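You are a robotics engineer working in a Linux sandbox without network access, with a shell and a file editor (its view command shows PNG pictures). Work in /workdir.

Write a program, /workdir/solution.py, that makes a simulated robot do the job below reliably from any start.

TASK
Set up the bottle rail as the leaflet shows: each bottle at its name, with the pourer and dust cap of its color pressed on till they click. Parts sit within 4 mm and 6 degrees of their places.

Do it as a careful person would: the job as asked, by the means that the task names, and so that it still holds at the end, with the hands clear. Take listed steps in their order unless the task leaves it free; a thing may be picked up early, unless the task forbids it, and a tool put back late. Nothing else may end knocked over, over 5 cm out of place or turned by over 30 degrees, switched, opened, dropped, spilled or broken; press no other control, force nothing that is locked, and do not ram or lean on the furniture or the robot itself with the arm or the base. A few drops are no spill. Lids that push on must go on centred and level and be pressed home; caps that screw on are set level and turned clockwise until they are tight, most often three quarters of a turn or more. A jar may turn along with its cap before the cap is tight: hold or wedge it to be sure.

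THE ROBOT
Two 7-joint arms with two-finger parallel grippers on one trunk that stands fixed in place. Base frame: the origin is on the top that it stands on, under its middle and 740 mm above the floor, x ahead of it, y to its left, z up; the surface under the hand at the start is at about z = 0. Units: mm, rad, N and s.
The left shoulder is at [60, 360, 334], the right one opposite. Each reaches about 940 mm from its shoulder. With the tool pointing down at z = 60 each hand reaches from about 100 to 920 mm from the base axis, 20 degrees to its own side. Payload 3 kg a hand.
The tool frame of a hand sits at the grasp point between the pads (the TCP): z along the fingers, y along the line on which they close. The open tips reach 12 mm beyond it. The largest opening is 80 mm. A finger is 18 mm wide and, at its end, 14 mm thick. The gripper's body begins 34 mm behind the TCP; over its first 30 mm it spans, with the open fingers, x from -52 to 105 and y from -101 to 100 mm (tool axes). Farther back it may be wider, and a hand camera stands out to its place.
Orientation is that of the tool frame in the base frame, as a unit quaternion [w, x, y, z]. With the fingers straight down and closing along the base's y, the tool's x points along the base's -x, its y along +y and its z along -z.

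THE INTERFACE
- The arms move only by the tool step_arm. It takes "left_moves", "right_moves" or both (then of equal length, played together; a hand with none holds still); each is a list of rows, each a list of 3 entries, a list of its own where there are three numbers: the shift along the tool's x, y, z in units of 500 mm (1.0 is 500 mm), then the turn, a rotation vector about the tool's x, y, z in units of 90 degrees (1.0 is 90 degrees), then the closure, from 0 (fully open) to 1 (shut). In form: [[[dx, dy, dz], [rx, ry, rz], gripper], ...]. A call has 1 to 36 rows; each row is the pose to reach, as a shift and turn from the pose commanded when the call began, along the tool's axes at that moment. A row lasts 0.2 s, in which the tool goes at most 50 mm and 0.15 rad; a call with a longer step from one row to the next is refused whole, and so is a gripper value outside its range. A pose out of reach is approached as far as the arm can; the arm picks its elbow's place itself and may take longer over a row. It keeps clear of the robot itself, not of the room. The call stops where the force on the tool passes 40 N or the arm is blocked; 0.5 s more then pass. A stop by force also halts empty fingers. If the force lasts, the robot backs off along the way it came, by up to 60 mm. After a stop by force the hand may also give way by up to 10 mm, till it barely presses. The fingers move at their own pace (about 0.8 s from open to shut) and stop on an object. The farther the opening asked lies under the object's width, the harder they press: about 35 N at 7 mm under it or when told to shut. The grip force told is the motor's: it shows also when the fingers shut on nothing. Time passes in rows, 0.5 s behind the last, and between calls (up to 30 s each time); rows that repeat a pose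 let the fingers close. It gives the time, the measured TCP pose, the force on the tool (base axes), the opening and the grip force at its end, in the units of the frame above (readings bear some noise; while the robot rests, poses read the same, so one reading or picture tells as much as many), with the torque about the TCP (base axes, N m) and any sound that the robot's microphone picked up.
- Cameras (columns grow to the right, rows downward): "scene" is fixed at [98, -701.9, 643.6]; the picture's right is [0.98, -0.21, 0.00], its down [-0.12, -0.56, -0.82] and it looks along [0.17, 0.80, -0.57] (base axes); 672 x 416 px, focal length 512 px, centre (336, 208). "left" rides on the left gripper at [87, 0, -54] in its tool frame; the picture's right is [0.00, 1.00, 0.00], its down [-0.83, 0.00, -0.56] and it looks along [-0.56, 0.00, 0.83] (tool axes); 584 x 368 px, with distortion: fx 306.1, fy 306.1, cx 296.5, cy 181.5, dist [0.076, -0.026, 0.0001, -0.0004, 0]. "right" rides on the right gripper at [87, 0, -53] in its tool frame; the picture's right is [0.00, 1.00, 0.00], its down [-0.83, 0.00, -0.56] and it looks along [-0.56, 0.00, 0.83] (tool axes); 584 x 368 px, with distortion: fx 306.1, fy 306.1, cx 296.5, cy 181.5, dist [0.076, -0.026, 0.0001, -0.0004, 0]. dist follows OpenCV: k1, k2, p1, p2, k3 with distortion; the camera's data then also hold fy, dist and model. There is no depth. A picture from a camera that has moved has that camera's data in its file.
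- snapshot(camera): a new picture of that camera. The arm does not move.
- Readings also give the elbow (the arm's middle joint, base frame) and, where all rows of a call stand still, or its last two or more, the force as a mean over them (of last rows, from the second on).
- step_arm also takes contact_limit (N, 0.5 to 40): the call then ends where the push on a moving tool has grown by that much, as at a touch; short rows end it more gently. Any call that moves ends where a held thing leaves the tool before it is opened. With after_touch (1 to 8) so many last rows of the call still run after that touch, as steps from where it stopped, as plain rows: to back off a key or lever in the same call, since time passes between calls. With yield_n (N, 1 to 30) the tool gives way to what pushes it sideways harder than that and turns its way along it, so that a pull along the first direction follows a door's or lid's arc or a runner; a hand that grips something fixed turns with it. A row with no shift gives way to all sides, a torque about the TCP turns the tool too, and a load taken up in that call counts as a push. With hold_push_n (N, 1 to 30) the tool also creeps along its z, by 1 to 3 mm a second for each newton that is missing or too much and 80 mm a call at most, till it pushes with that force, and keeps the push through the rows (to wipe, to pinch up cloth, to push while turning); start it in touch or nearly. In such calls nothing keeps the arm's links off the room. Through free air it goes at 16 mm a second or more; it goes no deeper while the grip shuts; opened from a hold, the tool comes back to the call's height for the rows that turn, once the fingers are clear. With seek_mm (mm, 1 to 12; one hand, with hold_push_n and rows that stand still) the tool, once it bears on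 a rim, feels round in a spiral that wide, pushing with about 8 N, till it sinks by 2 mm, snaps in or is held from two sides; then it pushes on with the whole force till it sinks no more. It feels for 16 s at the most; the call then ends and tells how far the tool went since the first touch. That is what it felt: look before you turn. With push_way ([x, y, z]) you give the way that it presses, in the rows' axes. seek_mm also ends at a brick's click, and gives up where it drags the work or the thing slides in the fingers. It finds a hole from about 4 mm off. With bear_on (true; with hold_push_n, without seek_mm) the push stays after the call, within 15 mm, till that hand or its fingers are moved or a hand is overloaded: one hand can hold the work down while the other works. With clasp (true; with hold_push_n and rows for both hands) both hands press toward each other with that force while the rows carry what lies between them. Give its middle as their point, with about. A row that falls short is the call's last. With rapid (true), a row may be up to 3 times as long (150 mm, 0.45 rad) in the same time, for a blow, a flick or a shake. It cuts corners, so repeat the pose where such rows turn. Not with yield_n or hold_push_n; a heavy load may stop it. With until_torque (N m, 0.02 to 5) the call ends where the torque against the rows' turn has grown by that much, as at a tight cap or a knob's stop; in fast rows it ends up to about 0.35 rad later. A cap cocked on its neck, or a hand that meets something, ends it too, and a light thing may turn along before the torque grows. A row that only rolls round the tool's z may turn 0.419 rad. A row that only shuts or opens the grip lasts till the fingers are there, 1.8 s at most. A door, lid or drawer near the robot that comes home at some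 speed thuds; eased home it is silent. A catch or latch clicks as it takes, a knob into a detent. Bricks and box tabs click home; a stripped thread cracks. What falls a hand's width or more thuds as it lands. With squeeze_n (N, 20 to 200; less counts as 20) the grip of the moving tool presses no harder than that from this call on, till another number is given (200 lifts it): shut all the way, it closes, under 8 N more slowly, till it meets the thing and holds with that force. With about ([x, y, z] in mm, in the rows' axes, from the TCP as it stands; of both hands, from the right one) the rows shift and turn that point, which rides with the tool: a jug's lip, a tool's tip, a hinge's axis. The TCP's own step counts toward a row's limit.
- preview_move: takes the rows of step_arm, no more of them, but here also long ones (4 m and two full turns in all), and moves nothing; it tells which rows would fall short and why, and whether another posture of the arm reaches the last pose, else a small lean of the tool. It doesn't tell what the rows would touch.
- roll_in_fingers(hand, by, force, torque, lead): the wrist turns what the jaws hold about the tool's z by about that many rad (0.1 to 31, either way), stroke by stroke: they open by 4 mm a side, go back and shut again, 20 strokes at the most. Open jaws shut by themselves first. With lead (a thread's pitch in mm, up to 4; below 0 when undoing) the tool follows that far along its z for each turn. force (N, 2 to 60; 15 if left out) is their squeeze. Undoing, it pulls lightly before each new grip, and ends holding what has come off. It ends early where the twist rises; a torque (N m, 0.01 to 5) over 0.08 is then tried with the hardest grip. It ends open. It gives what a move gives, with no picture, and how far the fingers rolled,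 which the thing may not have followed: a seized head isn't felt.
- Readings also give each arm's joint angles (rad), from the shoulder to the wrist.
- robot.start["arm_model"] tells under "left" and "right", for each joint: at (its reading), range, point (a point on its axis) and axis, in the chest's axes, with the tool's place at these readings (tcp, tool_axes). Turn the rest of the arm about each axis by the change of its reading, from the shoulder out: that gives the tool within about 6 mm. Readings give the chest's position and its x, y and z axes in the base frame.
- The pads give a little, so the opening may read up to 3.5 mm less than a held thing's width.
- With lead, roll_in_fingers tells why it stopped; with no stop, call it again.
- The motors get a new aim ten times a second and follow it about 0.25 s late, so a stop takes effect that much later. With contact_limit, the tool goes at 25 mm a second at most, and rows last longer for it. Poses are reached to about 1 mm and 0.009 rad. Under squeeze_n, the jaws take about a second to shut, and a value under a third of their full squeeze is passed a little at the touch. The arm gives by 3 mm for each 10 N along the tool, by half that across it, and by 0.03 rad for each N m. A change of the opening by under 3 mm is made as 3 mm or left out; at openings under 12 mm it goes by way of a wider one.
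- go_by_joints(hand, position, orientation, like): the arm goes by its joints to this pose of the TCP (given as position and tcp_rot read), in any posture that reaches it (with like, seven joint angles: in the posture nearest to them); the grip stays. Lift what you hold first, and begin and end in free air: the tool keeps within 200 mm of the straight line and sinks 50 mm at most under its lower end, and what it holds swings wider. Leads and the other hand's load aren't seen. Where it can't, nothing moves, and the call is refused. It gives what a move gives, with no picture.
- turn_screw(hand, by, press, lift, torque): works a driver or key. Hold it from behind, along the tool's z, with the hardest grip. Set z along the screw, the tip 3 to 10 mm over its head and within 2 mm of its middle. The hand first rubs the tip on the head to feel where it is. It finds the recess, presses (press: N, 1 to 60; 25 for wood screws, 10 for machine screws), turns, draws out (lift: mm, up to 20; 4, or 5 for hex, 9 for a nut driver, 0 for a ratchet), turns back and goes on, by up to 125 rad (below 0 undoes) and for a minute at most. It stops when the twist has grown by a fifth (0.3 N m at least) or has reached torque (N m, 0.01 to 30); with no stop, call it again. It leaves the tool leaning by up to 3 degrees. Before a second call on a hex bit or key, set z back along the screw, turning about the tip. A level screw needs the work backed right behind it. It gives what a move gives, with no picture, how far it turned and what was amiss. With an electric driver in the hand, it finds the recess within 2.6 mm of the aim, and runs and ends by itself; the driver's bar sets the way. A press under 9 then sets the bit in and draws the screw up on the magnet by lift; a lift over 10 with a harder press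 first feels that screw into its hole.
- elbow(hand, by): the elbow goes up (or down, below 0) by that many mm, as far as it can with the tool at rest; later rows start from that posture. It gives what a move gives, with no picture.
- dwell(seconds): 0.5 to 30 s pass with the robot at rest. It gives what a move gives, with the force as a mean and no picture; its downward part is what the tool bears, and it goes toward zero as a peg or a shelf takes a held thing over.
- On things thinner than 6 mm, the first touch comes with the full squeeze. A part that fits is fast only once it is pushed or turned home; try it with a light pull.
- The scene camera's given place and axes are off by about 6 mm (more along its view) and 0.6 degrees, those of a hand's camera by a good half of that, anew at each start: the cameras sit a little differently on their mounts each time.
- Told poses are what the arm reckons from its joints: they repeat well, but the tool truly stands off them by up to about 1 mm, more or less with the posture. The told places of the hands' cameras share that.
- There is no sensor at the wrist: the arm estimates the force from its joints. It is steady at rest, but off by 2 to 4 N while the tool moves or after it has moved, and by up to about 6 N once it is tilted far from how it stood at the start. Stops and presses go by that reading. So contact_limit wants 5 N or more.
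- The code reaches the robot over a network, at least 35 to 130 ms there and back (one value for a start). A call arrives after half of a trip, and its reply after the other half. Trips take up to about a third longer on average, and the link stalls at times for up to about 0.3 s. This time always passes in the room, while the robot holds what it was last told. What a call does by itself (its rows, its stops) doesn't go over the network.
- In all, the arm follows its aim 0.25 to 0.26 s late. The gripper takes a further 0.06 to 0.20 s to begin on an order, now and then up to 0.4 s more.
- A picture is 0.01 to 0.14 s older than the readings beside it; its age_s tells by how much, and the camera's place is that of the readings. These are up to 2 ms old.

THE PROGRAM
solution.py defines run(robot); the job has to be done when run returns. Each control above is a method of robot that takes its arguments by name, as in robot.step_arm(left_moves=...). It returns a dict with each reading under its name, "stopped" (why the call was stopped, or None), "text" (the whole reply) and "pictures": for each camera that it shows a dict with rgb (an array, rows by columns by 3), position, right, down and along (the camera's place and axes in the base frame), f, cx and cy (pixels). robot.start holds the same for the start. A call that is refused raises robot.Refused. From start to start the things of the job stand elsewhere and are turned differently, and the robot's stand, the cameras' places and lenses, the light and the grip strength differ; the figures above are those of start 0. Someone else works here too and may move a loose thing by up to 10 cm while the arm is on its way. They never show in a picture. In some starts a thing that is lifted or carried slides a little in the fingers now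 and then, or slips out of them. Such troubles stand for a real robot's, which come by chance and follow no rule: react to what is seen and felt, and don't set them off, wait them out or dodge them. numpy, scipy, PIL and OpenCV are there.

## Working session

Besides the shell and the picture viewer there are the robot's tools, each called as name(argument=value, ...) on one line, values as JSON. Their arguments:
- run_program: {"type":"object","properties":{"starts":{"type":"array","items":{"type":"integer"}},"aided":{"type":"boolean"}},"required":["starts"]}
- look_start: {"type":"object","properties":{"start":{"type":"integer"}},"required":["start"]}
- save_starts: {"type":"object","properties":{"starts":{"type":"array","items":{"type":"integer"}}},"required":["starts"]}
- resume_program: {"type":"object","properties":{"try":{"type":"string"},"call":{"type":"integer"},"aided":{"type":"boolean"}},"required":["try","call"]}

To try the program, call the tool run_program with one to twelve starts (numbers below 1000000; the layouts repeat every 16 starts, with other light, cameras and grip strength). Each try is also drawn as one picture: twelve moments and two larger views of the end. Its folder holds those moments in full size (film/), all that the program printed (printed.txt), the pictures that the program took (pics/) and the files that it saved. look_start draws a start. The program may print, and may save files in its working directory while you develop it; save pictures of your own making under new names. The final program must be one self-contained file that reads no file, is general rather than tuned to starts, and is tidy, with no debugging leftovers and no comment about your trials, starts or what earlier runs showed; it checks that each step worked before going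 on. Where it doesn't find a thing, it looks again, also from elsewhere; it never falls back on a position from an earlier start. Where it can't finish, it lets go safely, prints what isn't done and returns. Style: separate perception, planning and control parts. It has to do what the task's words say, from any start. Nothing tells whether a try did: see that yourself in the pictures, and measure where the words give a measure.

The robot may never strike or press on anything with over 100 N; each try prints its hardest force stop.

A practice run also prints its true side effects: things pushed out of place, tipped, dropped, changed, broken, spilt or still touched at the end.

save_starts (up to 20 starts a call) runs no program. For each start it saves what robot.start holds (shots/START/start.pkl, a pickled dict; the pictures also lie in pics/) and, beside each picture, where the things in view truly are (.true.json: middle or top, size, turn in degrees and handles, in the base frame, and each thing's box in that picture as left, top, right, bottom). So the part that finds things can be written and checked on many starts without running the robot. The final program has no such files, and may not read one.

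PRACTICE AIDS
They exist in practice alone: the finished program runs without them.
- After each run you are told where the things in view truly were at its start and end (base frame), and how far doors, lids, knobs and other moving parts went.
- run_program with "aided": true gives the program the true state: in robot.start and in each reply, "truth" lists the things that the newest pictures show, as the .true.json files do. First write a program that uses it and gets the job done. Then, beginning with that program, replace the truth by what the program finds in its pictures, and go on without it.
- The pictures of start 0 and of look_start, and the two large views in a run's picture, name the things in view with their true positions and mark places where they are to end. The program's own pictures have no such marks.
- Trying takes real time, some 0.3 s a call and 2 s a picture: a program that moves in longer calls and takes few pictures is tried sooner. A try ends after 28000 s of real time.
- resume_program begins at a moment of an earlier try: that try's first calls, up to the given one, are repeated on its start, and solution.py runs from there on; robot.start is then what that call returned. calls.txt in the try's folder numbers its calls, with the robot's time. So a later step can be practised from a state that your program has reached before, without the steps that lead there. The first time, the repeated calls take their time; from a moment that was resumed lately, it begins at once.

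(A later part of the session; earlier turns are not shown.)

```bash
cd /workdir && cat src/see1.py src/see2.py src/see4.py
```

```text
EDGE_BIAS = 0.25


class Picture:
    """One picture of a hand camera, with the camera's pose and maps of what its pixels show."""

    def __init__(self, shot, camera, tool, opening):
        self.rgb = np.asarray(shot["rgb"], np.float32)
        self.camera, self.tool, self.opening = camera, tool, opening
        self.focal = np.array([shot["f"], shot.get("fy", shot["f"])])
        self.centre = np.array([shot["cx"], shot["cy"]])
        self.distortion = np.array(shot.get("dist", np.zeros(5)), float)

    def seen_from(self, camera, tool):
        """The same picture with other poses of the camera and the tool."""
        other = copy.copy(self)
        other.maps = self.maps
        other.camera, other.tool = camera, tool
        return other

    def behind(self, parts):
        """The same picture with what these parts cover marked as hidden."""
        other = copy.copy(self)
        covered = self.mask([part.surface() for part in parts], 2)
        other.maps = {**self.maps, "open": self.maps["open"] * ~covered}
        return other

    def project(self, points):
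        local = self.camera.to_local(points)
        flat = np.clip(local[..., :2] / np.maximum(local[..., 2:], 1.0), -5.0, 5.0)
        k1, k2, p1, p2 = self.distortion[:4]
        square = np.minimum((flat ** 2).sum(axis=-1, keepdims=True), 1.6)
        bent = flat * (1 + k1 * square + k2 * square ** 2 + 2 * (flat @ [[p2], [p1]]))
        return (bent + square * [p2, p1]) * self.focal + self.centre

    def on_plane(self, pixels, height):
        """Where the rays through the pixels meet the level plane at that height."""
        flat = ((np.asarray(pixels, float) - self.centre) / self.focal).reshape(-1, 1, 2)
        flat = cv2.undistortPoints(flat, np.eye(3), self.distortion)[:, 0]
        rays = np.c_[flat, np.ones(len(flat))] @ self.camera.rotation.T
        lengths = (height - self.camera.position[2]) / np.minimum(rays[:, 2:], -1e-3)
        return (self.camera.position + lengths * rays).reshape(np.shape(pixels)[:-1] + (3,))

    def sample(self, name, pixels, outside=0.0):
        """A map's values at the pixels."""
        pixels = np.asarray(pixels, np.float32)
        return map_coordinates(self.maps[name], [pixels[..., 1], pixels[..., 0]], order=1,
                               cval=outside)

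    def shows(self, points):
        """Which of the points are in the picture and not behind a finger."""
        return self.sample("open", self.project(points)) > 0.99

    def mask(self, solids, margin=0):
        """The pixels that convex solids, given by their corners, cover."""
        covered = np.zeros(self.rgb.shape[:2], np.uint8)
        for corners in solids:
            hull = cv2.convexHull(np.round(self.project(corners)).astype(np.int32))
            cv2.fillConvexPoly(covered, hull, 1)
        return cv2.dilate(covered, np.ones((2 * margin + 1,) * 2, np.uint8)) > 0

    @cached_property
    def maps(self):
        """Each colour's map is about 1 on a part of that colour and 0 or less elsewhere."""
        red, green, blue = cv2.GaussianBlur(self.rgb, (0, 0), 0.6).transpose(2, 0, 1)
        total = red + green + blue + 60
        maps = {
            "green": (green - np.maximum(red, blue)) / total / 0.17,
            "blue": (blue - red) / total / 0.18,
            "red": ((red - 2 * green + blue) / total - 0.06) / 0.26,
            "yellow": (np.minimum(2 * green - red - blue, red - blue) / total - 0.04) / 0.15,
            "dark": (150 - np.maximum(red, np.maximum(green, blue))) / 100,
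            "bright": (total - 60) / 400,
            "pale": 1 - (np.abs(red - green) + np.abs(green - blue)) / total / 0.24,
        }
        maps["yellow"] -= 2 * cv2.dilate(np.maximum(maps["green"], 0), np.ones((5, 5)))
        fingers = [self.tool.to_base(box_corners(box)) for box in finger_boxes(self.opening)]
        maps["open"] = (~self.mask(fingers, 1)).astype(np.float32)
        return maps


@dataclass
class Edge:
    """Points of a thing's outline in its own axes, and the map that falls there, going outward."""
    points: np.ndarray
    tangents: np.ndarray
    inside: np.ndarray
    shown_by: str
    on_finger: bool = False


def straight_edge(start, end, inside, shown_by, count, **options):
    points = np.linspace(start, end, count + 2)[1:-1]
    tangents = np.tile(unit(np.subtract(end, start)), (count, 1))
    return Edge(points, tangents, np.array(inside, float), shown_by, **options)


def round_edge(centre, radius, shown_by, count, hole=False, **options):
    points = circle(centre, radius, count)
    inside = 2 * points - centre if hole else np.array(centre, float)
    return Edge(points, np.cross(UP, points - centre) / radius, inside, shown_by, **options)


def edge_pixels(picture, pose, edge):
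    """Where an edge lies in the picture: its pixels, and the directions along it and outward."""
    pixels = picture.project(pose.to_base(edge.points))
    along = unit(picture.project(pose.to_base(edge.points + 0.1 * edge.tangents)) - pixels + 1e-9)
    normals = along[:, ::-1] * [1.0, -1.0]
    outward = ((pixels - picture.project(pose.to_base(edge.inside))) * normals).sum(axis=1)
    return pixels, along, normals * np.where(outward < 0, -1.0, 1.0)[:, None]


def best_shift(picture, pose, outline, shifts, blur):
    """The one of the shifts that puts the outline on the most edges, give or take blur pixels."""
    scores = np.zeros(len(shifts))
    for edge in outline:
        normals = edge_pixels(picture, pose, edge)[2][::2]
        pixels = picture.project(pose.to_base(edge.points[::2]) + shifts[:, None])
        inner, outer = (picture.sample(edge.shown_by, pixels + side * normals, np.nan) for side in (-blur, blur))
        scores += np.nansum((inner - outer).clip(-0.4, 0.4), axis=1)
    return shifts[scores.argmax()]


def match_edge(picture, pose, edge, reach):
    """Seeks the edge within reach pixels: its points, their normals, pixels and weights."""
    pixels, along, normals = edge_pixels(picture, pose, edge)
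    steps = np.arange(-reach - 1.5, reach + 1.6, 0.5)
    probes = pixels[:, None] + steps[:, None] * normals[:, None]
    values = sum(picture.sample(edge.shown_by, probes + side * along[:, None], np.nan)
                 for side in (-0.7, 0.7)) / 2
    if not edge.on_finger:
        values[picture.sample("open", probes) < 0.99] = np.nan
    fall = values[:, :-4] - values[:, 4:]
    in_view = np.isfinite(fall[:, fall.shape[1] // 2])
    fall = np.nan_to_num(fall)
    steps = steps[2:-2]
    peaks = (fall[:, 1:-1] >= fall[:, :-2]) & (fall[:, 1:-1] >= fall[:, 2:])
    best = (peaks * fall[:, 1:-1] / (1 + (steps[1:-1] / (reach + 1)) ** 2)).argmax(axis=1) + 1
    before, at, after = (fall[np.arange(len(fall)), best + k] for k in (-1, 0, 1))
    offsets = steps[best] + np.clip(0.25 * (after - before) / (2 * at - before - after + 1e-6), -0.5, 0.5)
    weights = np.clip(at / 0.2 - 0.25, 0, 1) * (at >= np.maximum(before, after))
    found = pixels + offsets[:, None] * normals
    return edge.points[in_view], normals[in_view], found[in_view], weights[in_view]


@dataclass
class Fit:
    pose: Pose
    support: float
    points: int


def fit_outline(pictures, place, outline, spread, reaches):
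    """Finds the values for which the thing's outline, at the pose place(values), lies on edges.

    The values start from zero and are held to it loosely, by their spread. One more is added,
    for the pixels by which all edges may seem to lie too far in or out. The support is the share
    of the outline in view that was met.
    """
    spread = np.r_[spread, EDGE_BIAS]
    values = np.zeros(len(spread))
    for reach in reaches:
        pose, matches = place(values[:-1]), []
        for picture in pictures:
            parts = [match_edge(picture, pose, edge, reach) for edge in outline(pose, picture)]
            if parts:
                matches.append((picture, *map(np.concatenate, zip(*parts))))
        if sum(len(match[1]) for match in matches) < 6:
            return Fit(pose, 0.0, 0)
        weights = np.concatenate([match[4] for match in matches])

        def misses(trial):
            moved = place(trial[:-1])
            return np.concatenate([((picture.project(moved.to_base(points)) - found) * normals).sum(1)
                                   for picture, points, normals, found, _ in matches]) + trial[-1]

        miss = misses(values)
        slopes = np.stack([(misses(values + 0.01 * step) - miss) / 0.01 for step in np.diag(spread)], 1)
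        step = np.zeros(len(spread))
        for scale in np.geomspace(reach, max(reach / 4, 0.6), 5):
            trust = 0.5 * weights / (1 + ((miss + slopes @ step) / scale) ** 2) ** 2
            step = np.linalg.solve(slopes.T * trust @ slopes + np.eye(len(spread)),
                                   -slopes.T * trust @ miss - values / spread)
        values = values + step * spread
    met = np.minimum(2 * weights, 1) / (1 + (misses(values) / 1.0) ** 2)
    return Fit(place(values[:-1]), float(met.mean()), len(met))
def pad_outline(opening):
    """The edges of the two dark finger pads that the hand's camera sees, in the tool's axes."""
    edges = []
    for side in (-1.0, 1.0):
        mirror, face = np.array([1.0, side, 1.0]), np.array([0.0, side * opening / 2, 0.0])
        for start, end, count in PAD_EDGES:
            edges.append(straight_edge(face + mirror * start, face + mirror * end,
                                       face + mirror * (2, 3, 0), "dark", count, on_finger=True))
    return edges


def calibrate_mount(picture):
    """The camera's true pose in the tool's axes, from where a picture in these shows the pads."""
    told, outline = picture.camera, pad_outline(picture.opening)
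    shift = best_shift(picture, ORIGIN, outline, lattice(*[np.arange(-16, 16.1, 1.6)] * 3), 3.0)

    def place(values):
        turn = turn_by(values[3:])
        return Pose(told.position - turn @ told.position + shift + values[:3], turn)

    fit = fit_outline([picture], place, lambda *_: outline, [8, 8, 8, 0.005, 0.005, 0.005], (6, 4, 2, 2))
    return fit.pose.relative(told), fit.support
SEEN = 0.4
SEEN_WELL = 0.6


def in_sight(eye, target, tree, short_by=15.0):
    """Whether the line from the eye to the target passes clear of the tree's points."""
    length = np.linalg.norm(target - eye)
    line = target + np.arange(short_by, length, 4.0)[:, None] * (eye - target) / length
    return not np.isfinite(tree.query(line, distance_upper_bound=7.5)[0]).any()


def on_line_of_sight(picture, part, other):
    """Whether the other part covers the pixel at which this one's middle would show."""
    if picture.camera.to_local(other.middle)[2] < 20:
        return False
    hull = cv2.convexHull(picture.project(other.surface()).astype(np.float32))
    return cv2.pointPolygonTest(hull, tuple(map(float, picture.project(part.middle))), True) > -2


def tracked(picture, part):
    """Fits of a part at its last known place and, for a bottle, wherever its outline suits best."""
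    starts = [part]
    if part.kind == "bottle":
        steps = np.arange(-120, 121, 4.0)
        shift = best_shift(picture, part.pose, part_outline(part, picture), lattice(steps, steps, [0.0]), 2.5)
        starts.append(part.at(part.pose.shifted(shift)))
    return [fit_resting([picture], start, reaches_for(picture, start, 6)) for start in starts]


def find_parts(pictures, scene, wanted, within=np.inf):
    """The best sighting of each wanted (kind, colour), no farther than that from its last place."""
    fixtures = cKDTree(np.concatenate(replace(scene, block=None, parts={}).surface()))
    candidates = []
    for (kind, colour), picture in product(wanted, pictures):
        known = scene.parts.get(f"{colour} {kind}")

        def allowed(part):
            return (np.abs(part.middle[:2]).max() < 900
                    and (known is None or np.linalg.norm((part.middle - known.middle)[:2]) < within)
                    and in_sight(picture.camera.position, part.middle, fixtures))

        parts = list(sightings(picture, kind, colour, allowed))
        if known and picture.shows([known.middle])[0]:
            parts += [part for part in tracked(picture, known) if allowed(part)]
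        for part in parts:
            if part.score > SEEN:
                jointly = fit_resting(pictures, part, (3, 2, 2)) if len(pictures) > 1 else part
                candidates.append((replace(jointly, score=(part.score + jointly.score) / 2), picture))

    names, found = {f"{colour} {kind}" for kind, colour in wanted}, {}
    others = [part for name, part in scene.parts.items() if name not in names]
    for part, picture in sorted(candidates, key=lambda entry: -entry[0].score):
        rivals = [other for other in others + list(found.values()) if other.name != part.name]
        if part.score > SEEN and part.name not in found and not any(
                on_line_of_sight(picture, part, other) if other.colour == part.colour
                else part.kind == other.kind == "bottle" and np.linalg.norm(part.middle - other.middle) < 40
                for other in rivals):
            found[part.name] = part
    return found


def held_view(picture, held):
    """The picture as taken in the tool's axes. A small part lies in shade there, and is told by that too."""
    view = picture.seen_from(picture.tool.relative(picture.camera), ORIGIN)
    if held.kind != "bottle":
        rgb, maps = cv2.GaussianBlur(picture.rgb, (0, 0), 0.6), view.maps
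        view.maps = {**maps, held.colour: 0.35 * maps[held.colour].clip(0, 1) - rgb.min(axis=2) / 200,
                     "bright": np.log(rgb.sum(axis=2) + 30) / 1.5,
                     "open": cv2.erode(maps["open"], np.ones((9, 9)))}
    return view


def squeezed(held, opening, more=0.0):
    """The pose of a held part, with axes that narrow a soft cap to the fingers' opening."""
    width = min(opening / CAP_WIDTH, 1.0) + more if held.kind == "cap" else 1.0
    return Pose(held.pose.position, np.diag([1.0, width, 1.0]) @ held.pose.rotation)


def fit_held(view, held, looseness):
    """Fits a held part, which can slide and turn between the pads. Returns it and the evidence for it."""
    ray = unit(held.middle - view.camera.position)
    axes = np.transpose([np.cross([0, 1, 0], ray), [0, 1, 0], ray])

    def place(values):
        moved = held.at(Pose(axes @ values[:3], turn_by([values[3], values[4], 0])).carry(held.pose))
        return squeezed(moved, view.opening, values[5])

    spread = np.array([1.0, 0.5, 0.5, 0.02, 0.025, 0.025]) * [looseness, 1, looseness, 1, looseness, 1]
    fit = fit_outline([view], place, lambda pose, _: part_outline(held.at(pose), view), spread,
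                      reaches_for(view, held, 2.5))
    rotation = turn_between(held.axis, unit(fit.pose.rotation[:, 2])) @ held.pose.rotation
    found = replace(held, pose=Pose(fit.pose.position, rotation), score=fit.support * min(fit.points / 30, 1.0))
    return found, (fit.support - SEEN) * fit.points


def measure_held(picture, held):
    """The held part in the tool's axes, as the picture shows it. It may have slid or turned."""
    view = held_view(picture, held)
    best, most = fit_held(view, held, 1)
    most = 1.04 * most + 2
    ray = unit(held.middle - view.camera.position)
    across = np.arange(-14, 14.1, 0.7)[:, None] * np.cross([0, 1, 0], ray)
    for turn, depth in product((0, -0.15, 0.15, -0.3, 0.3, -0.5, 0.5, -0.75, 0.75), (0, 5, -5, 10)):
        start = held.at(Pose(depth * ray, turn_y(turn)).carry(held.pose))
        pose = squeezed(start, view.opening)
        slide = best_shift(view, pose, part_outline(start.at(pose), view), across, 2.0)
        found, evidence = fit_held(view, start.at(start.pose.shifted(slide)), 6)
        evidence *= 1 - np.linalg.norm(found.middle - held.middle) / 200 - angle_between(found.axis, held.axis) / 8
        if evidence > most:
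            best, most = found, evidence
    return best


def between_pads(picture, colour):
    """Whether that colour shows between the finger pads."""
    spots = picture.tool.to_base(lattice(np.arange(-8, 9, 2.0), [-1.0, 0.0, 1.0], np.arange(-4, 17, 2.0)))
    return np.mean(picture.sample(colour, picture.project(spots)) > 0.3) > 0.33


def measure_seated(pictures, part):
    """A part that stands in the rail or on another, at the place where the pictures show it."""
    return fit_part(pictures, part, np.eye(3), [1.5, 1.5, 0.7, 0.003, 0.003, 1e-4], reaches_for(pictures[-1], part, 5))


def measure_rail(pictures, rail):
    return fit_fixture(pictures, rail, rail_outline(), (10, 5, 3, 2))
```

```bash
cd /workdir && cat src/see3.py src/obst.py
```

```text
def top_outline(size, shown_by):
    half_length, half_width, height = size[0] / 2, size[1] / 2, size[2]
    corners = np.array([(-half_length, -half_width, height), (half_length, -half_width, height),
                        (half_length, half_width, height), (-half_length, half_width, height)])
    return [straight_edge(corners[i], corners[(i + 1) % 4], (0, 0, height), shown_by,
                          int(size[i % 2] / 6)) for i in range(4)]


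def rail_outline():
    return top_outline(RAIL_SIZE, "pale") + [
        round_edge(np.array([offset, 0.0, RAIL_SIZE[2]]), WELL_RADIUS, "bright", 32, hole=True)
        for offset in WELL_OFFSETS]


def leaflet_outline(up_to):
    """The foot of the leaflet's front, and its two leaning sides up to that height."""
    half_width, half_depth, height = LEAFLET_SIZE[0] / 2, LEAFLET_SIZE[1] / 2, LEAFLET_SIZE[2]
    left, right = np.array([-half_width, -half_depth, 0]), np.array([half_width, -half_depth, 0])
    rise, inside = np.array([0, half_depth * up_to / height, up_to]), (0, -half_depth / 2, height / 2)
    return [straight_edge(start, end, inside, "pale", int(np.linalg.norm(end - start) / 6))
            for start, end in ((left, right), (left, left + rise), (right, right + rise))]


def search_table(pictures, outline, height, full_turn, count=5):
    """The poses on the table at which a level outline at that height meets edges best."""
    cell = 4.0
    xs, ys = np.arange(-80, 880, cell), np.arange(-760, 840, cell)
    grid = np.stack(np.meshgrid(xs, ys, [height], indexing="ij"), -1)[:, :, 0]
    falls = {edge.shown_by: np.zeros(grid.shape[:2], complex) for edge in outline}
    views = np.zeros(grid.shape[:2])
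    for picture in pictures:
        pixels = picture.project(grid)
        seen = cv2.erode(np.uint8(picture.sample("open", pixels) > 0.99), np.ones((5, 5)))
        views += seen
        for name in falls:
            along_x, along_y = np.gradient(cv2.GaussianBlur(picture.sample(name, pixels), (0, 0), 1.0))
            fall = -(along_x + 1j * along_y)
            falls[name] += seen * fall / (np.abs(fall) + 0.03)
    spectra = {name: np.fft.fft2(fall / np.maximum(views, 1)) for name, fall in falls.items()}

    best, best_angle = np.full(views.shape, -np.inf), np.zeros(views.shape)
    for angle in np.arange(0, 2 * np.pi if full_turn else np.pi, 0.045):
        stamps = {name: np.zeros(views.shape, complex) for name in falls}
        for edge in outline:
            normals = np.cross(edge.tangents, UP)
            normals *= np.sign(((edge.points - edge.inside) * normals).sum(axis=1, keepdims=True))
            cells = np.round(edge.points @ turn_z(angle).T / cell).astype(int)
            np.add.at(stamps[edge.shown_by], (cells[:, 0], cells[:, 1]),
                      (normals[:, 0] + 1j * normals[:, 1]) * np.exp(1j * angle))
        score = np.fft.ifft2(sum(spectra[name] * np.fft.fft2(stamps[name]).conj() for name in falls)).real
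        best_angle[score > best] = angle
        best = np.maximum(best, score)

    poses = []
    for _ in range(count):
        peak = np.unravel_index(best.argmax(), best.shape)
        poses.append(Pose(grid[peak] * [1, 1, 0], turn_z(best_angle[peak])))
        best[np.linalg.norm(grid - grid[peak], axis=-1) < 30] = -np.inf
    return poses


def fit_fixture(pictures, pose, outline, reaches):
    def place(values):
        return Pose(pose.position + [values[0], values[1], 0], pose.rotation @ turn_z(values[2]))

    return fit_outline(pictures, place, lambda *_: outline, [20, 20, 0.1], reaches)


def find_fixture(pictures, name):
    """The best fit of the rail, the drying block or the leaflet."""
    if name == "leaflet":
        guesses = search_table(pictures, leaflet_outline(25), 0.0, True)
        outline, reaches = leaflet_outline(150), (20, 10, 5, 3)
    else:
        outline = rail_outline() if name == "rail" else top_outline(BLOCK_SIZE, "bright")
        guesses, reaches = search_table(pictures, outline, outline[0].points[0, 2], False), (5, 3, 2)
    return max((fit_fixture(pictures, guess, outline, reaches) for guess in guesses),
               key=lambda fit: fit.support * np.sqrt(fit.points))


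def read_plates(pictures, rail):
    """The colours of the name plates in the order of the wells, or None if they weren't seen."""
    spots = np.array([(x, 0.0, z) for x in np.linspace(-26, 26, 7) for z in (19, 27, 35)])
    for side in (-1.0, 1.0):
        shades, weights = np.zeros((4, 4)), np.full((4, 1), 1e-6)
        for well, offset in enumerate(WELL_OFFSETS):
            points = rail.to_base(spots + [offset, side * RAIL_SIZE[1] / 2, 0])
            for picture in pictures:
                facing = unit(picture.camera.position - points[0]) @ rail.rotation[:, 1] * side
                pixels = picture.project(points[picture.shows(points)])
                if facing > 0.2 and len(pixels):
                    shades[well] += [facing * picture.sample(colour, pixels).sum() for colour in COLOURS]
                    weights[well] += facing * len(pixels)
        shades /= weights
        wells, ranked = shades.argmax(axis=0), np.sort(shades, axis=0)
        if weights.min() > 2 and len(set(wells)) == 4 and (ranked[-1] - ranked[-2]).min() > 0.15:
            return [COLOURS[index] for index in np.argsort(wells)]
    return None


def bottle_outline(part, picture):
    """The near half of a bottle's label, and the ring of its rim, which looks dark from above."""
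    eye, top = part.pose.to_local(picture.camera.position), RIM_HEIGHT * UP
    radius, edges = part.shape.radius_at(part.shape.middle), []
    if unit(eye - top)[2] > 0.25:
        edges += [round_edge(top, RIM_RADII[0], "dark", 24, hole=True), round_edge(top, RIM_RADII[1], "dark", 24)]
    for height in LABEL:
        ring = round_edge(height * UP, radius, part.colour, 48)
        near = (unit(eye - ring.points) * ring.points * [1, 1, 0]).sum(axis=1) / radius > 0.15
        points = ring.points[near]
        edges.append(Edge(points, ring.tangents[near], points + (np.mean(LABEL) - height) * UP, part.colour))
    distance = np.hypot(*eye[:2])
    if distance > 2 * radius:
        for side in (-1, 1):
            foot = radius * direction(np.arctan2(eye[1], eye[0]) + side * np.arccos(radius / distance))
            start, end = foot + np.outer(LABEL, UP)
            edges.append(straight_edge(start, end, np.mean(LABEL) * UP, part.colour, 12))
    return [edge for edge in edges if len(edge.points)]


def part_outline(part, picture):
    """The visible outline of a part's coloured and dark pieces."""
    if part.kind == "bottle":
        return bottle_outline(part, picture)
    hulls = []
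    for points in part.shape.rings:
        pixels = picture.project(part.pose.to_base(points))
        order = cv2.convexHull(pixels.astype(np.float32), returnPoints=False)[:, 0]
        order = np.r_[order, order[0]]
        hulls.append((points[order], pixels[order]))
    eye, pieces = part.pose.to_local(picture.camera.position), {}
    for index, ((shown_by, profile), (points, pixels)) in enumerate(zip(part.shape.bands, hulls)):
        if shown_by is None:
            continue
        way = np.r_[0, np.cumsum(np.linalg.norm(np.diff(pixels, axis=0), axis=1))]
        stations = np.linspace(0, way[-1], int(np.clip(way[-1] / 2, 8, 70)), endpoint=False)
        here, ahead = (np.stack([np.interp((stations + lead) % way[-1], way, column) for column in points.T], 1)
                       for lead in (0.0, 0.5))
        spots = picture.project(part.pose.to_base(here))
        keep = np.ones(len(here), bool)
        for other, (other_shown_by, other_profile) in enumerate(part.shape.bands):
            joint = other_profile[0][0] if other > index else other_profile[-1][0]
            in_front = (eye[2] > joint) == (other > index)
            if other != index and (in_front or other_shown_by == shown_by):
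                keep &= depth_inside(hulls[other][1], spots) < (-1.0 if other_shown_by != shown_by else 0.0)
        inside = np.tile(np.mean([profile[0][0], profile[-1][0]]) * UP, (len(here), 1))
        pieces.setdefault(shown_by, []).append((here[keep], unit(ahead - here + 1e-9)[keep], inside[keep]))
    edges = [Edge(*map(np.concatenate, zip(*arrays)), part.colour if shown_by == "colour" else shown_by)
             for shown_by, arrays in pieces.items()]
    bore_pixels = -CAP_BORE * picture.focal[0] * eye[2] / (eye @ eye)
    if part.kind == "cap" and bore_pixels > 4:
        edges.append(round_edge(np.zeros(3), CAP_BORE / 2, "bright", int(min(6 * bore_pixels - 20, 24)), hole=True))
    return [edge for edge in edges if len(edge.points)]


def depth_inside(polygon, pixels):
    """How far pixels lie inside a closed convex polygon as cv2.convexHull orders it."""
    inward = unit(np.diff(polygon, axis=0)[:, ::-1] * [-1.0, 1.0] + 1e-9)
    return (pixels @ inward.T - (polygon[:-1] * inward).sum(axis=1)).min(axis=1)


def fit_part(pictures, part, axes, spread, reaches):
    """Shifts and turns a part, along and about the given axes, till its outline fits."""
    def place(values):
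        turn = turn_by(axes @ values[3:])
        return Pose(part.middle + axes @ values[:3] + turn @ (part.pose.position - part.middle),
                    turn @ part.pose.rotation)

    pictures = [picture for picture in pictures
                if picture.shows([part.middle, part.point(0), part.point(part.shape.length)]).any()]
    fit = fit_outline(pictures, place, lambda pose, picture: part_outline(part.at(pose), picture),
                      spread, reaches)
    return replace(part, pose=fit.pose, score=fit.support * min(fit.points / 25, 1.0))


def reaches_for(picture, part, millimetres):
    """Narrowing search widths in pixels, for a part that may be so far from its supposed place."""
    reach = np.clip(millimetres * picture.focal[0] / np.linalg.norm(part.middle - picture.camera.position), 3, 24)
    return reach, reach / 2, max(reach / 4, 2), 2


def fit_resting(pictures, part, reaches):
    spread = [10, 10, 0.5, 0.005, 0.005, 1e-4] if part.standing else [10, 10, 0.5, 1e-4, 0.03, 0.3]
    return fit_part(pictures, part, turn_z(part.azimuth), spread, reaches)


def colour_spots(picture, colour):
    """The middle pixel and the area of each patch of that colour."""
    patches = cv2.morphologyEx(np.uint8((picture.maps[colour] > 0.55) & (picture.maps["open"] > 0)),
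                               cv2.MORPH_CLOSE, np.ones((3, 3)))
    _, _, statistics, middles = cv2.connectedComponentsWithStats(patches)
    return [(middle, row[4]) for middle, row in zip(middles[1:], statistics[1:]) if row[4] >= 25]


def first_glance(picture, part):
    """A quick measure of how well a guessed part covers its colours in the picture."""
    score = 0.0
    for shown_by, profile in part.shape.bands:
        if shown_by:
            heights = np.linspace(profile[0][0], profile[-1][0], 5)
            pixels = picture.project(part.point(heights[:, None]))
            score += picture.sample(part.colour if shown_by == "colour" else shown_by, pixels).clip(0, 1).mean()
    return score


def guesses_at(picture, kind, colour, pixel, area):
    """The ways in which a part of that kind could rest so as to show as this patch."""
    guesses = []
    for elevation, height in SHAPES[kind].rests:
        middle = picture.on_plane(pixel, height)
        scale = picture.focal[0] / picture.camera.to_local(middle)[2]
        least, most = SHAPES[kind].patch
        if not least < area / scale ** 2 < most:
            continue
        if kind == "bottle":
            middle += 18 * unit((middle - picture.camera.position) * [1, 1, 0])
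        if elevation == STANDING:
            guesses.append(resting(kind, colour, middle, 0.0, elevation))
            continue
        turned = [resting(kind, colour, middle, azimuth, elevation) for azimuth in np.arange(24) * np.pi / 12]
        scores = np.array([first_glance(picture, part) for part in turned])
        best = int((scores + (np.roll(scores, 1) + np.roll(scores, -1)) / 2).argmax())
        guesses += [turned[best]] + ([turned[best - 12]] if kind == "cap" else [])
    return guesses


def sightings(picture, kind, colour, allowed):
    """All the places where the picture shows something like such a part."""
    for pixel, area in colour_spots(picture, colour):
        guesses = [part for part in guesses_at(picture, kind, colour, pixel, area) if allowed(part)]
        if guesses:
            reaches = reaches_for(picture, guesses[0], 14 if kind == "bottle" else 5)
            yield max((fit_resting([picture], part, reaches) for part in guesses), key=lambda part: part.score)
class Obstacles:
    """What an arm has to keep off: points on the things, a floor and the two walls."""

    BACK_WALL, LEFT_WALL = 750.0, 790.0

    def __init__(self, points, floor=0.0):
        self.points, self.floor = np.concatenate(points), floor
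        self.tree = cKDTree(self.points)

    def room_clearance(self, points):
        return np.minimum(points[..., 2] - self.floor, np.minimum(self.BACK_WALL - points[..., 0],
                                                                  self.LEFT_WALL - points[..., 1]))

    def ball_clearance(self, centres, radii):
        """The least gap of each set of balls (..., b, 3)."""
        distances = self.tree.query(centres, distance_upper_bound=150)[0]
        return (np.minimum(distances, self.room_clearance(centres)) - radii).min(axis=-1)

    def box_clearance(self, poses, boxes):
        """The least gap of boxes in the tool's axes, over the poses."""
        boxes, least = np.array(boxes, float), 40.0
        low, high = boxes[:, 0].min(axis=0) - least, boxes[:, 1].max(axis=0) + least
        near = self.points[np.linalg.norm(self.points[:, :2] - poses[0].position[:2], axis=1) < 300]
        local = np.concatenate([pose.to_local(near) for pose in poses])
        local = local[((local > low) & (local < high)).all(axis=1), None]
        beyond = np.maximum(boxes[:, 0] - local, local - boxes[:, 1])
        gaps = np.linalg.norm(np.maximum(beyond, 0), axis=-1) + np.minimum(beyond.max(axis=-1), 0)
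        return float(gaps.min(initial=least))

    def body_clearance(self, poses):
        corners = np.concatenate([box_corners(box) for box in HAND_BOXES])
        room = min(self.room_clearance(pose.to_base(corners)).min() for pose in (poses[0], poses[-1]))
        return min(self.box_clearance(poses, HAND_BOXES), float(room))


def stand_surface(shoulders):
    """Points round the robot's mast, which leans backward, and round the feet of its arms."""
    points = [circle(np.array([-0.15 * height, 0, height]), 60 if height < 135 else 32, 18)
              for height in range(0, 800, 15)]
    for shoulder in shoulders:
        foot = shoulder * [1, 1, 0]
        points += [circle(foot + height * UP, np.interp(height, (65, 110), (98, 80)), 72)
                   for height in range(0, 250, 8)]
        points.append(box_surface((120, 190, 70), 15) + foot - [100, 0, 0])
    return np.concatenate(points)
```

```bash
cd /workdir && cat src/plan.py
```

```text
# For each kind: the heights at which the fingers may hold it with what each costs, and the leans.
GRASP_HEIGHTS = {"bottle": {143: 0.0}, "pourer": {30: 0.0, 38: 0.3, 51: 1.5}, "cap": {19: 0.0}}
GRASP_LEANS = {
    "bottle": (0, 15, -15, 30, -30, 45, -45, 60, -60, 75),
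    "pourer": (0, 15, 30, 45, -15, -30, -45),
    "cap": (0, 15, -15, -30, -38),
}
# How far a part's top may lean towards the camera, before the fingers hide the part and its seat.
MOST_BACK_SLANT = {"bottle": 0.55, "pourer": 0.8, "cap": 0.3}
FINGER_ROOM = (20.0, 13.0, 8.0, 4.5)
TRAVEL_HEIGHT = 340.0
APPROACH = 95.0
BOTTLE_TILT = 0.4
AZIMUTHS = np.radians(np.arange(0, 360, 10))


def shortfall(value, least, ample):
    """A cost that is 0 from ample up, grows to 1 at least and is infinite below that."""
    return np.where(value < least, np.inf, np.clip((ample - value) / (ample - least), 0, 1) ** 2)


def lowest_tcp(lean):
    """The least height of the TCP at which the corners of the finger tips stay off the table."""
    return max(12 * np.cos(lean) + 9 * abs(np.sin(lean)) + 1.4, 15.5)


def straight_line(start, end, step):
    """Poses after start, up to end, at most that many mm apart, a radian counting as 320 mm."""
    distance, angle = start.gap(end)
    count = int(max(distance, angle * 320) / step) + 1
    return [start.towards(end, (index + 1) / count) for index in range(count)]


def backed_off(pose, distance):
    return pose.shifted(-distance * pose.rotation[:, 2])


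def way_up(pose):
    """Poses straight above one, the first high enough for a joint move."""
    return [pose.shifted(rise * UP) for rise in np.arange(APPROACH, max(TRAVEL_HEIGHT - pose.position[2], 130), 50)]


def width_in_fingers(held):
    """The opening that a part, given in the tool's axes, takes up."""
    points = held.surface()
    between = (np.abs(points[:, 0]) < 12) & (points[:, 2] > -7) & (points[:, 2] < 15)
    return 2 * float(np.abs(points[between, 1]).max(initial=0.0))


def seated_pose(held, seat, rotation):
    """The tool pose, turned about as given, that stands the held part upright on the seat."""
    rotation = turn_between(rotation @ held.axis, UP) @ rotation
    return Pose(seat - rotation @ held.pose.position, rotation)


def viewing_pose(eye, target, azimuth, mount):
    """The tool pose that puts the camera at eye, looking at the target, its top towards the azimuth."""
    rotation = turn_between(-UP, unit(target - eye)) @ tool_rotation(azimuth) @ turn_z(-np.pi / 2)
    return Pose(eye, rotation).carry(mount.relative(ORIGIN))


@dataclass(frozen=True)
class Grasp:
    """A way to take a part. For one that lies, the azimuth counts from that of its axis.

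    With a setback, the leaning fingers stop that much short of the axis' point at that height.
    """
    azimuth: float
    lean: float
    height: float
    setback: float = 0.0

    def pose(self, part):
        azimuth = self.azimuth + (0 if part.standing else part.azimuth)
        position = part.point(self.height) - self.setback * np.sign(self.lean) * direction(azimuth)
        position[2] = max(position[2], lowest_tcp(self.lean))
        return Pose(position, tool_rotation(azimuth, self.lean))

    def hold(self, part):
        """The part in the tool's axes, once it is taken."""
        return part.at(self.pose(part).relative(part.pose))

    def doubt(self, failed):
        """What it costs that grasps like this one have failed."""
        return 0.7 * sum(abs(other.lean - self.lean) < 0.1 for other in failed)


@dataclass
class Visit:
    """A goal for the tool, with the straight ways by which it comes and leaves.

    Both ways are listed from the goal outward, and may be cut short after their first pose.
    The joint waypoints lead to the outer end of the way in; posture is the arm's after leaving.
    """
    goal: Pose
    way_in: list
    way_out: list
    cost: float = 0.0
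    opening: float = 80.0
    grasp: Grasp = None
    waypoints: list = None
    posture: np.ndarray = None


class Planner:
    """Plans for one arm as it stands, among the things and beside the rest of the robot."""

    def __init__(self, kinematics, joints, scene, robot_surface, held=None, barred=()):
        self.kinematics, self.joints, self.held, self.barred = kinematics, joints, held, barred
        self.scene, self.robot_surface = scene, robot_surface
        floor = 0.0 if scene.rail and scene.leaflet else LEAFLET_SIZE[2]
        self.obstacles = Obstacles(scene.surface() + [robot_surface], floor)

    def later(self, joints, scene, held=None):
        return Planner(self.kinematics, joints, scene, self.robot_surface, held, self.barred)

    # ---- Postures and joint moves

    def posture_cost(self, joints):
        """The cost of postures (..., 7) for being near a limit, the arm itself, a thing or a barred one."""
        arm, flat = self.kinematics, joints.reshape(-1, 7)
        balls = arm.balls(flat)
        gaps = self.obstacles.ball_clearance(balls[:, arm.ARM_BALLS], arm.ball_radii[arm.ARM_BALLS])
        cost = (shortfall(arm.limit_margin(flat), 0.07, 0.45) + shortfall(arm.self_clearance(balls), 6, 45)
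                + shortfall(gaps, 10, 70))
        for barred in self.barred:
            hand_away = np.linalg.norm(balls - arm.balls(barred), axis=-1)[:, arm.HAND_BALLS].max(axis=1)
            cost += 3 * (shortfall(np.linalg.norm(flat - barred, axis=1), 0.15, 0.7)
                         + shortfall(np.maximum(hand_away, 25), 25, 70))
        return cost.reshape(joints.shape[:-1])

    def clearances(self, joints):
        """For postures (n, 7): the gap of the arm and its load to the things, and to itself."""
        arm, held = self.kinematics, self.held
        balls = arm.balls(joints)
        gaps = self.obstacles.ball_clearance(balls[:, arm.MOVING_BALLS], arm.ball_radii[arm.MOVING_BALLS])
        if held:
            rotations, origins = arm.links(joints)
            heights = np.linspace(0, held.shape.length, 6)
            centres = origins[:, 6:] + np.einsum("nij,bj->nbi", rotations[:, 6], held.point(heights[:, None]))
            gaps = np.minimum(gaps, self.obstacles.ball_clearance(centres, held.shape.radius_at(heights)))
            if held.kind == "bottle":
                gaps[(rotations[:, 6] @ held.axis)[:, 2] < np.cos(BOTTLE_TILT)] = -np.inf
        return gaps, arm.self_clearance(balls)

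    def leg_is_clear(self, start, end):
        """Whether a joint move keeps its distance, which may be less only near a tight end."""
        shares = np.linspace(0, 1, 8 + int(np.abs(end - start).max() * 12))[:, None]
        joints = start + shares * (end - start)
        tcps = self.kinematics.links(joints)[1][:, 6]
        astray = np.linalg.norm(tcps - tcps[0] - shares * (tcps[-1] - tcps[0]), axis=1)
        if astray.max() > 150 or tcps[:, 2].min() < tcps[[0, -1], 2].min() - 30:
            return False
        gaps, inner = self.clearances(joints)
        needed = np.minimum(*(gaps[end] - 3 + 0.15 * np.linalg.norm(tcps - tcps[end], axis=1) for end in (0, -1)))
        return bool((gaps > np.minimum(needed, 40)).all() and inner.min() > min(8, inner[0] - 2, inner[-1] - 2))

    def roadmap(self, end):
        """Postures with much room round them, spread along the way to end."""
        arm, random = self.kinematics, np.random.default_rng(0)
        shares = random.uniform(-0.15, 1.15, (500, 1)).clip(0, 1)
        joints = (self.joints + shares * (end - self.joints)
                  + random.normal(0, 1, (500, 7)) * random.uniform(0.1, 0.6, (500, 1)))
        if self.held and self.held.kind == "bottle":
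            rotations, origins = (frames[:, 6] for frames in arm.links(joints))
            upright = Pose(origins, turn_between(rotations @ self.held.axis, UP) @ rotations)
            joints = arm.follow(joints, [upright, upright])[:, -1]
        gaps, inner = self.clearances(joints)
        return joints[(gaps > 55) & (inner > 15) & (arm.limit_margin(joints) > 0.15)][:60]

    def joint_way(self, end):
        """Postures that lead clear of everything to end, or None."""
        if self.leg_is_clear(self.joints, end):
            return [end]
        nodes = np.vstack([end, self.joints, self.roadmap(end)])
        lengths, clear = np.linalg.norm(nodes[:, None] - nodes, axis=-1) + 0.6, set()
        for _ in range(200):
            onward = dijkstra(lengths, indices=0, return_predecessors=True)[1]
            if onward[1] < 0:
                break
            path = [1]
            while path[-1]:
                path.append(onward[path[-1]])
            for leg in zip(path, path[1:]):
                if leg not in clear and not self.leg_is_clear(*nodes[list(leg)]):
                    lengths[leg] = lengths[leg[::-1]] = 0.0
                    break
                clear.add(leg)
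            else:
                return list(nodes[path[1:]])
        return None

    def along(self, postures, way):
        """How far each posture best goes along a way: the cost, the count of poses, the last posture."""
        track = self.kinematics.follow(postures, way)
        costs = np.maximum.accumulate(self.posture_cost(track), axis=1) + 0.25 * np.arange(len(way))[::-1]
        ends = costs.argmin(axis=1)
        return costs.min(axis=1), ends + 1, track[np.arange(len(track)), ends]

    def cheapest(self, visits, limit=np.inf):
        """The visit that the arm does best, with its ways and waypoints settled, or None."""
        ranked, best = [], None
        for visit in visits:
            postures = self.kinematics.postures(visit.goal) if visit.cost < limit else []
            if len(postures):
                fixed = (visit.cost + 0.1 * np.linalg.norm(postures - self.joints, axis=1)
                         + 0.15 * np.abs(postures[:, 2]))
                own = self.posture_cost(postures)
                order = [index for index in np.argsort(fixed + own)[:30:3] if fixed[index] + own[index] < limit]
                if order:
                    ranked.append(((fixed + own)[order[0]], visit, postures[order], fixed[order], own[order]))
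        for bound, visit, postures, fixed, own in sorted(ranked, key=lambda entry: entry[0])[:12]:
            if bound >= limit - 0.05:
                break
            cost_in, count_in, entries = self.along(postures, visit.way_in)
            cost_out, count_out, exits = self.along(postures, visit.way_out)
            costs = fixed + np.maximum(own, np.maximum(cost_in, cost_out))
            for index in np.argsort(costs)[:2]:
                waypoints = costs[index] < limit and self.joint_way(entries[index])
                if waypoints:
                    limit = costs[index]
                    best = replace(visit, cost=limit, waypoints=waypoints, posture=exits[index],
                                   way_in=visit.way_in[:count_in[index]], way_out=visit.way_out[:count_out[index]])
                    break
        return best

    def plan_pose(self, poses):
        """The best visit to any one of some poses in free air."""
        costs = [float(shortfall(self.obstacles.body_clearance([pose]), 25, 60)) for pose in poses]
        return self.cheapest([Visit(pose, [pose], [pose], cost) for pose, cost in zip(poses, costs)])

    # ---- Taking and placing

    def hand_visit(self, goal, way_in, way_out, held):
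        """A visit at which the fingers open round the part, costed for their room and the hand's."""
        poses = [goal] + straight_line(goal, way_in[0], 22) + straight_line(goal, way_out[0], 22)
        cost = float(shortfall(self.obstacles.body_clearance(poses), 5, 25))
        if not np.isfinite(cost):
            return Visit(goal, way_in, way_out, cost)
        openings = np.clip(width_in_fingers(held) + np.array(FINGER_ROOM), 12.5, 80)
        gaps = np.array([self.obstacles.box_clearance(poses, finger_boxes(opening)) for opening in openings])
        costs = 0.3 * np.arange(len(openings)) + 3.5 * shortfall(gaps, -1.5, 8) ** 1.5
        opening = float(openings[costs.argmin()])

        def free(pose):
            return min(self.obstacles.body_clearance([pose]),
                       self.obstacles.box_clearance([pose], finger_boxes(opening))) > 15

        way_in, way_out = (way[:1] + list(takewhile(free, way[1:])) for way in (way_in, way_out))
        return Visit(goal, way_in, way_out, cost + float(costs.min()), opening)

    def taking(self, part, grasp):
        goal = grasp.pose(part)
        hover = backed_off(goal, APPROACH)
        way_in = [hover] + [hover.shifted(rise * UP) for rise in np.arange(50, 260 - hover.position[2], 50)]
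        way_out = way_up(goal) if part.standing else way_in
        return replace(self.hand_visit(goal, way_in, way_out, grasp.hold(part)), grasp=grasp)

    def letting_go(self, goal):
        return self.hand_visit(goal, way_up(goal), way_up(goal), self.held)

    def plan_place(self, limit=np.inf):
        """The visit that puts the held part on its seat, or None."""
        seat, upright = self.scene.seat(self.held), turn_between(self.held.axis, UP)
        goals = [seated_pose(self.held, seat, turn_z(azimuth) @ upright) for azimuth in AZIMUTHS]
        return self.cheapest([self.letting_go(goal) for goal in goals], limit)

    def plan_take(self, part, limit=np.inf, failed=()):
        """The visit that takes the part so that it can then be put on its seat, or None."""
        scene, best = self.scene.without(part), None
        beside = self.later(self.joints, scene)
        for cost, grasps in grasp_groups(part, failed):
            if cost + 0.4 >= limit:
                break
            take = self.cheapest([beside.taking(part, grasp) for grasp in grasps], limit - cost)
            place = take and self.later(take.posture, scene, take.grasp.hold(part)).plan_place(
                limit - cost - take.cost)
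            if place:
                limit = cost + take.cost + place.cost
                best = replace(take, cost=limit)
        return best

    def plan_grab(self, part, limit=np.inf, failed=()):
        """The visit that takes the part in any way, a lying one even across its axis, or None."""
        beside, visits = self.later(self.joints, self.scene.without(part)), []
        for cost, grasp in loose_grasps(part):
            cost += grasp.doubt(failed)
            if cost < limit and fits_hand(part, grasp):
                visit = beside.taking(part, grasp)
                visits.append(replace(visit, cost=visit.cost + cost))
        return self.cheapest(visits, limit)

    def plan_put_down(self, part, limit=np.inf):
        """The visit that puts the held part down, to rest like the given one, or None."""
        return self.cheapest([self.letting_go(part.pose.carry(self.held.pose.relative(ORIGIN)))], limit)

    def plan_release(self, as_it_lay):
        """The visit that gets rid of the held part: where and as it lay, or else on a free spot."""
        visit = self.plan_put_down(as_it_lay, 3.0)
        rotations = [as_it_lay.pose.rotation @ self.held.pose.rotation.T]
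        if self.held.kind != "bottle":
            rotations.append(tool_rotation(0.0))
        for rotation, spot in product(rotations, self.free_spots(as_it_lay.middle)):
            if visit:
                break
            lowest = lowest_tcp(angle_between(rotation[:, 2], -UP))
            height = max(-(self.held.surface() @ rotation[2]).min(), lowest)
            visit = self.cheapest([self.letting_go(Pose(np.r_[spot, height], turn_z(azimuth) @ rotation))
                                   for azimuth in AZIMUTHS[::2]])
        return visit

    def way_clear(self, tool):
        """A short step that gives the hand more room, or None. From among things, only up or back."""
        now = self.clearances(self.joints)[0][0]
        steps = [tool.shifted(30 * UP), backed_off(tool, 30)]
        if now > -8:
            steps += [tool.shifted(30 * direction(azimuth)) for azimuth in AZIMUTHS[::6]]
        postures = np.array([self.kinematics.follow(self.joints, [pose])[0, 0] for pose in steps])
        gaps = np.where(self.kinematics.limit_margin(postures) > 0, self.clearances(postures)[0], -np.inf)
        gaps[0] += 10
        return steps[gaps.argmax()] if now < 30 and np.isfinite(gaps.max()) else None

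    def free_spots(self, near, count=5):
        """Places on the table with much room round them, not too close to the robot."""
        spots = lattice(np.arange(230, 600, 20.0), np.arange(-450, 451, 20.0))
        low = self.obstacles.points[self.obstacles.points[:, 2] < 250, :2]
        worth = (np.minimum(cKDTree(low).query(spots)[0], 140) - 0.06 * np.linalg.norm(spots - near[:2], axis=1)
                 - 0.4 * np.maximum(310 - spots[:, 0], 0))
        for _ in range(count):
            spot = spots[worth.argmax()]
            worth[np.linalg.norm(spots - spot, axis=1) < 90] = -np.inf
            yield spot


def plan_move_aside(part, carrier, takers):
    """Where and how turned the carrier best puts the part down, so that one of the takers can seat it."""
    best, limit = None, np.inf
    for spot in carrier.free_spots(part.middle):
        for turn in np.radians([0, 45, -45, 90, -90, 135, -135, 180]):
            position = np.r_[spot, part.pose.position[2]]
            moved = part.at(Pose(position, turn_z(turn) @ part.pose.rotation))
            put = carrier.plan_put_down(moved, min(limit, 3.0))
            for taker in takers if put else ():
                take = taker.later(taker.joints, taker.scene.with_part(moved)).plan_take(moved, min(limit, 4.0))
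                if take and take.cost + put.cost < limit:
                    best, limit = moved, take.cost + put.cost
            if limit < 3.2:
                return best
        if best:
            return best
    return None


def fits_hand(part, grasp):
    return Obstacles([part.surface()]).box_clearance([grasp.pose(part)], HAND_BOXES) > 2.0


def grasp_groups(part, failed):
    """Grasps of the part, in groups that hold it alike, with what each hold costs; best first."""
    sides, groups = [AZIMUTHS] if part.standing else [[0.0], [np.pi]], []
    for lean, azimuths, (height, cost) in product(np.radians(GRASP_LEANS[part.kind]), sides,
                                                  GRASP_HEIGHTS[part.kind].items()):
        grasps = [Grasp(azimuth, lean, height) for azimuth in azimuths]
        axis = grasps[0].hold(part).axis
        slant = np.arctan2(-axis[0], -axis[2])
        if -MOST_BACK_SLANT[part.kind] < slant < 1.75 and fits_hand(part, grasps[0]):
            cost += 0.3 * abs(lean) + 0.5 * slant ** 2 + max(-slant - 0.3, 0) + grasps[0].doubt(failed)
            groups.append((cost, grasps))
    return sorted(groups, key=lambda group: group[0])


def loose_grasps(part):
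    """Grasps that will do for moving the part aside, with what each costs."""
    leans = GRASP_LEANS[part.kind] if part.standing else (0, 12, 20, -20, -35, -45)
    holds = [(height, 0.0, cost) for height, cost in GRASP_HEIGHTS[part.kind].items()]
    if part.kind == "cap":
        holds = [(16, 0.0, 0.0), (16, 8.0, 0.7)]
    for azimuth, lean, (height, setback, cost) in product(np.radians(np.arange(0, 360, 15)), np.radians(leans), holds):
        twist = 0.0 if part.standing else np.arcsin(abs(np.sin(azimuth)))
        if twist < 0.6 or part.kind == "cap":
            yield cost + abs(np.sin(2 * twist)) + twist + 0.3 * abs(lean), Grasp(azimuth, lean, height, setback)
```

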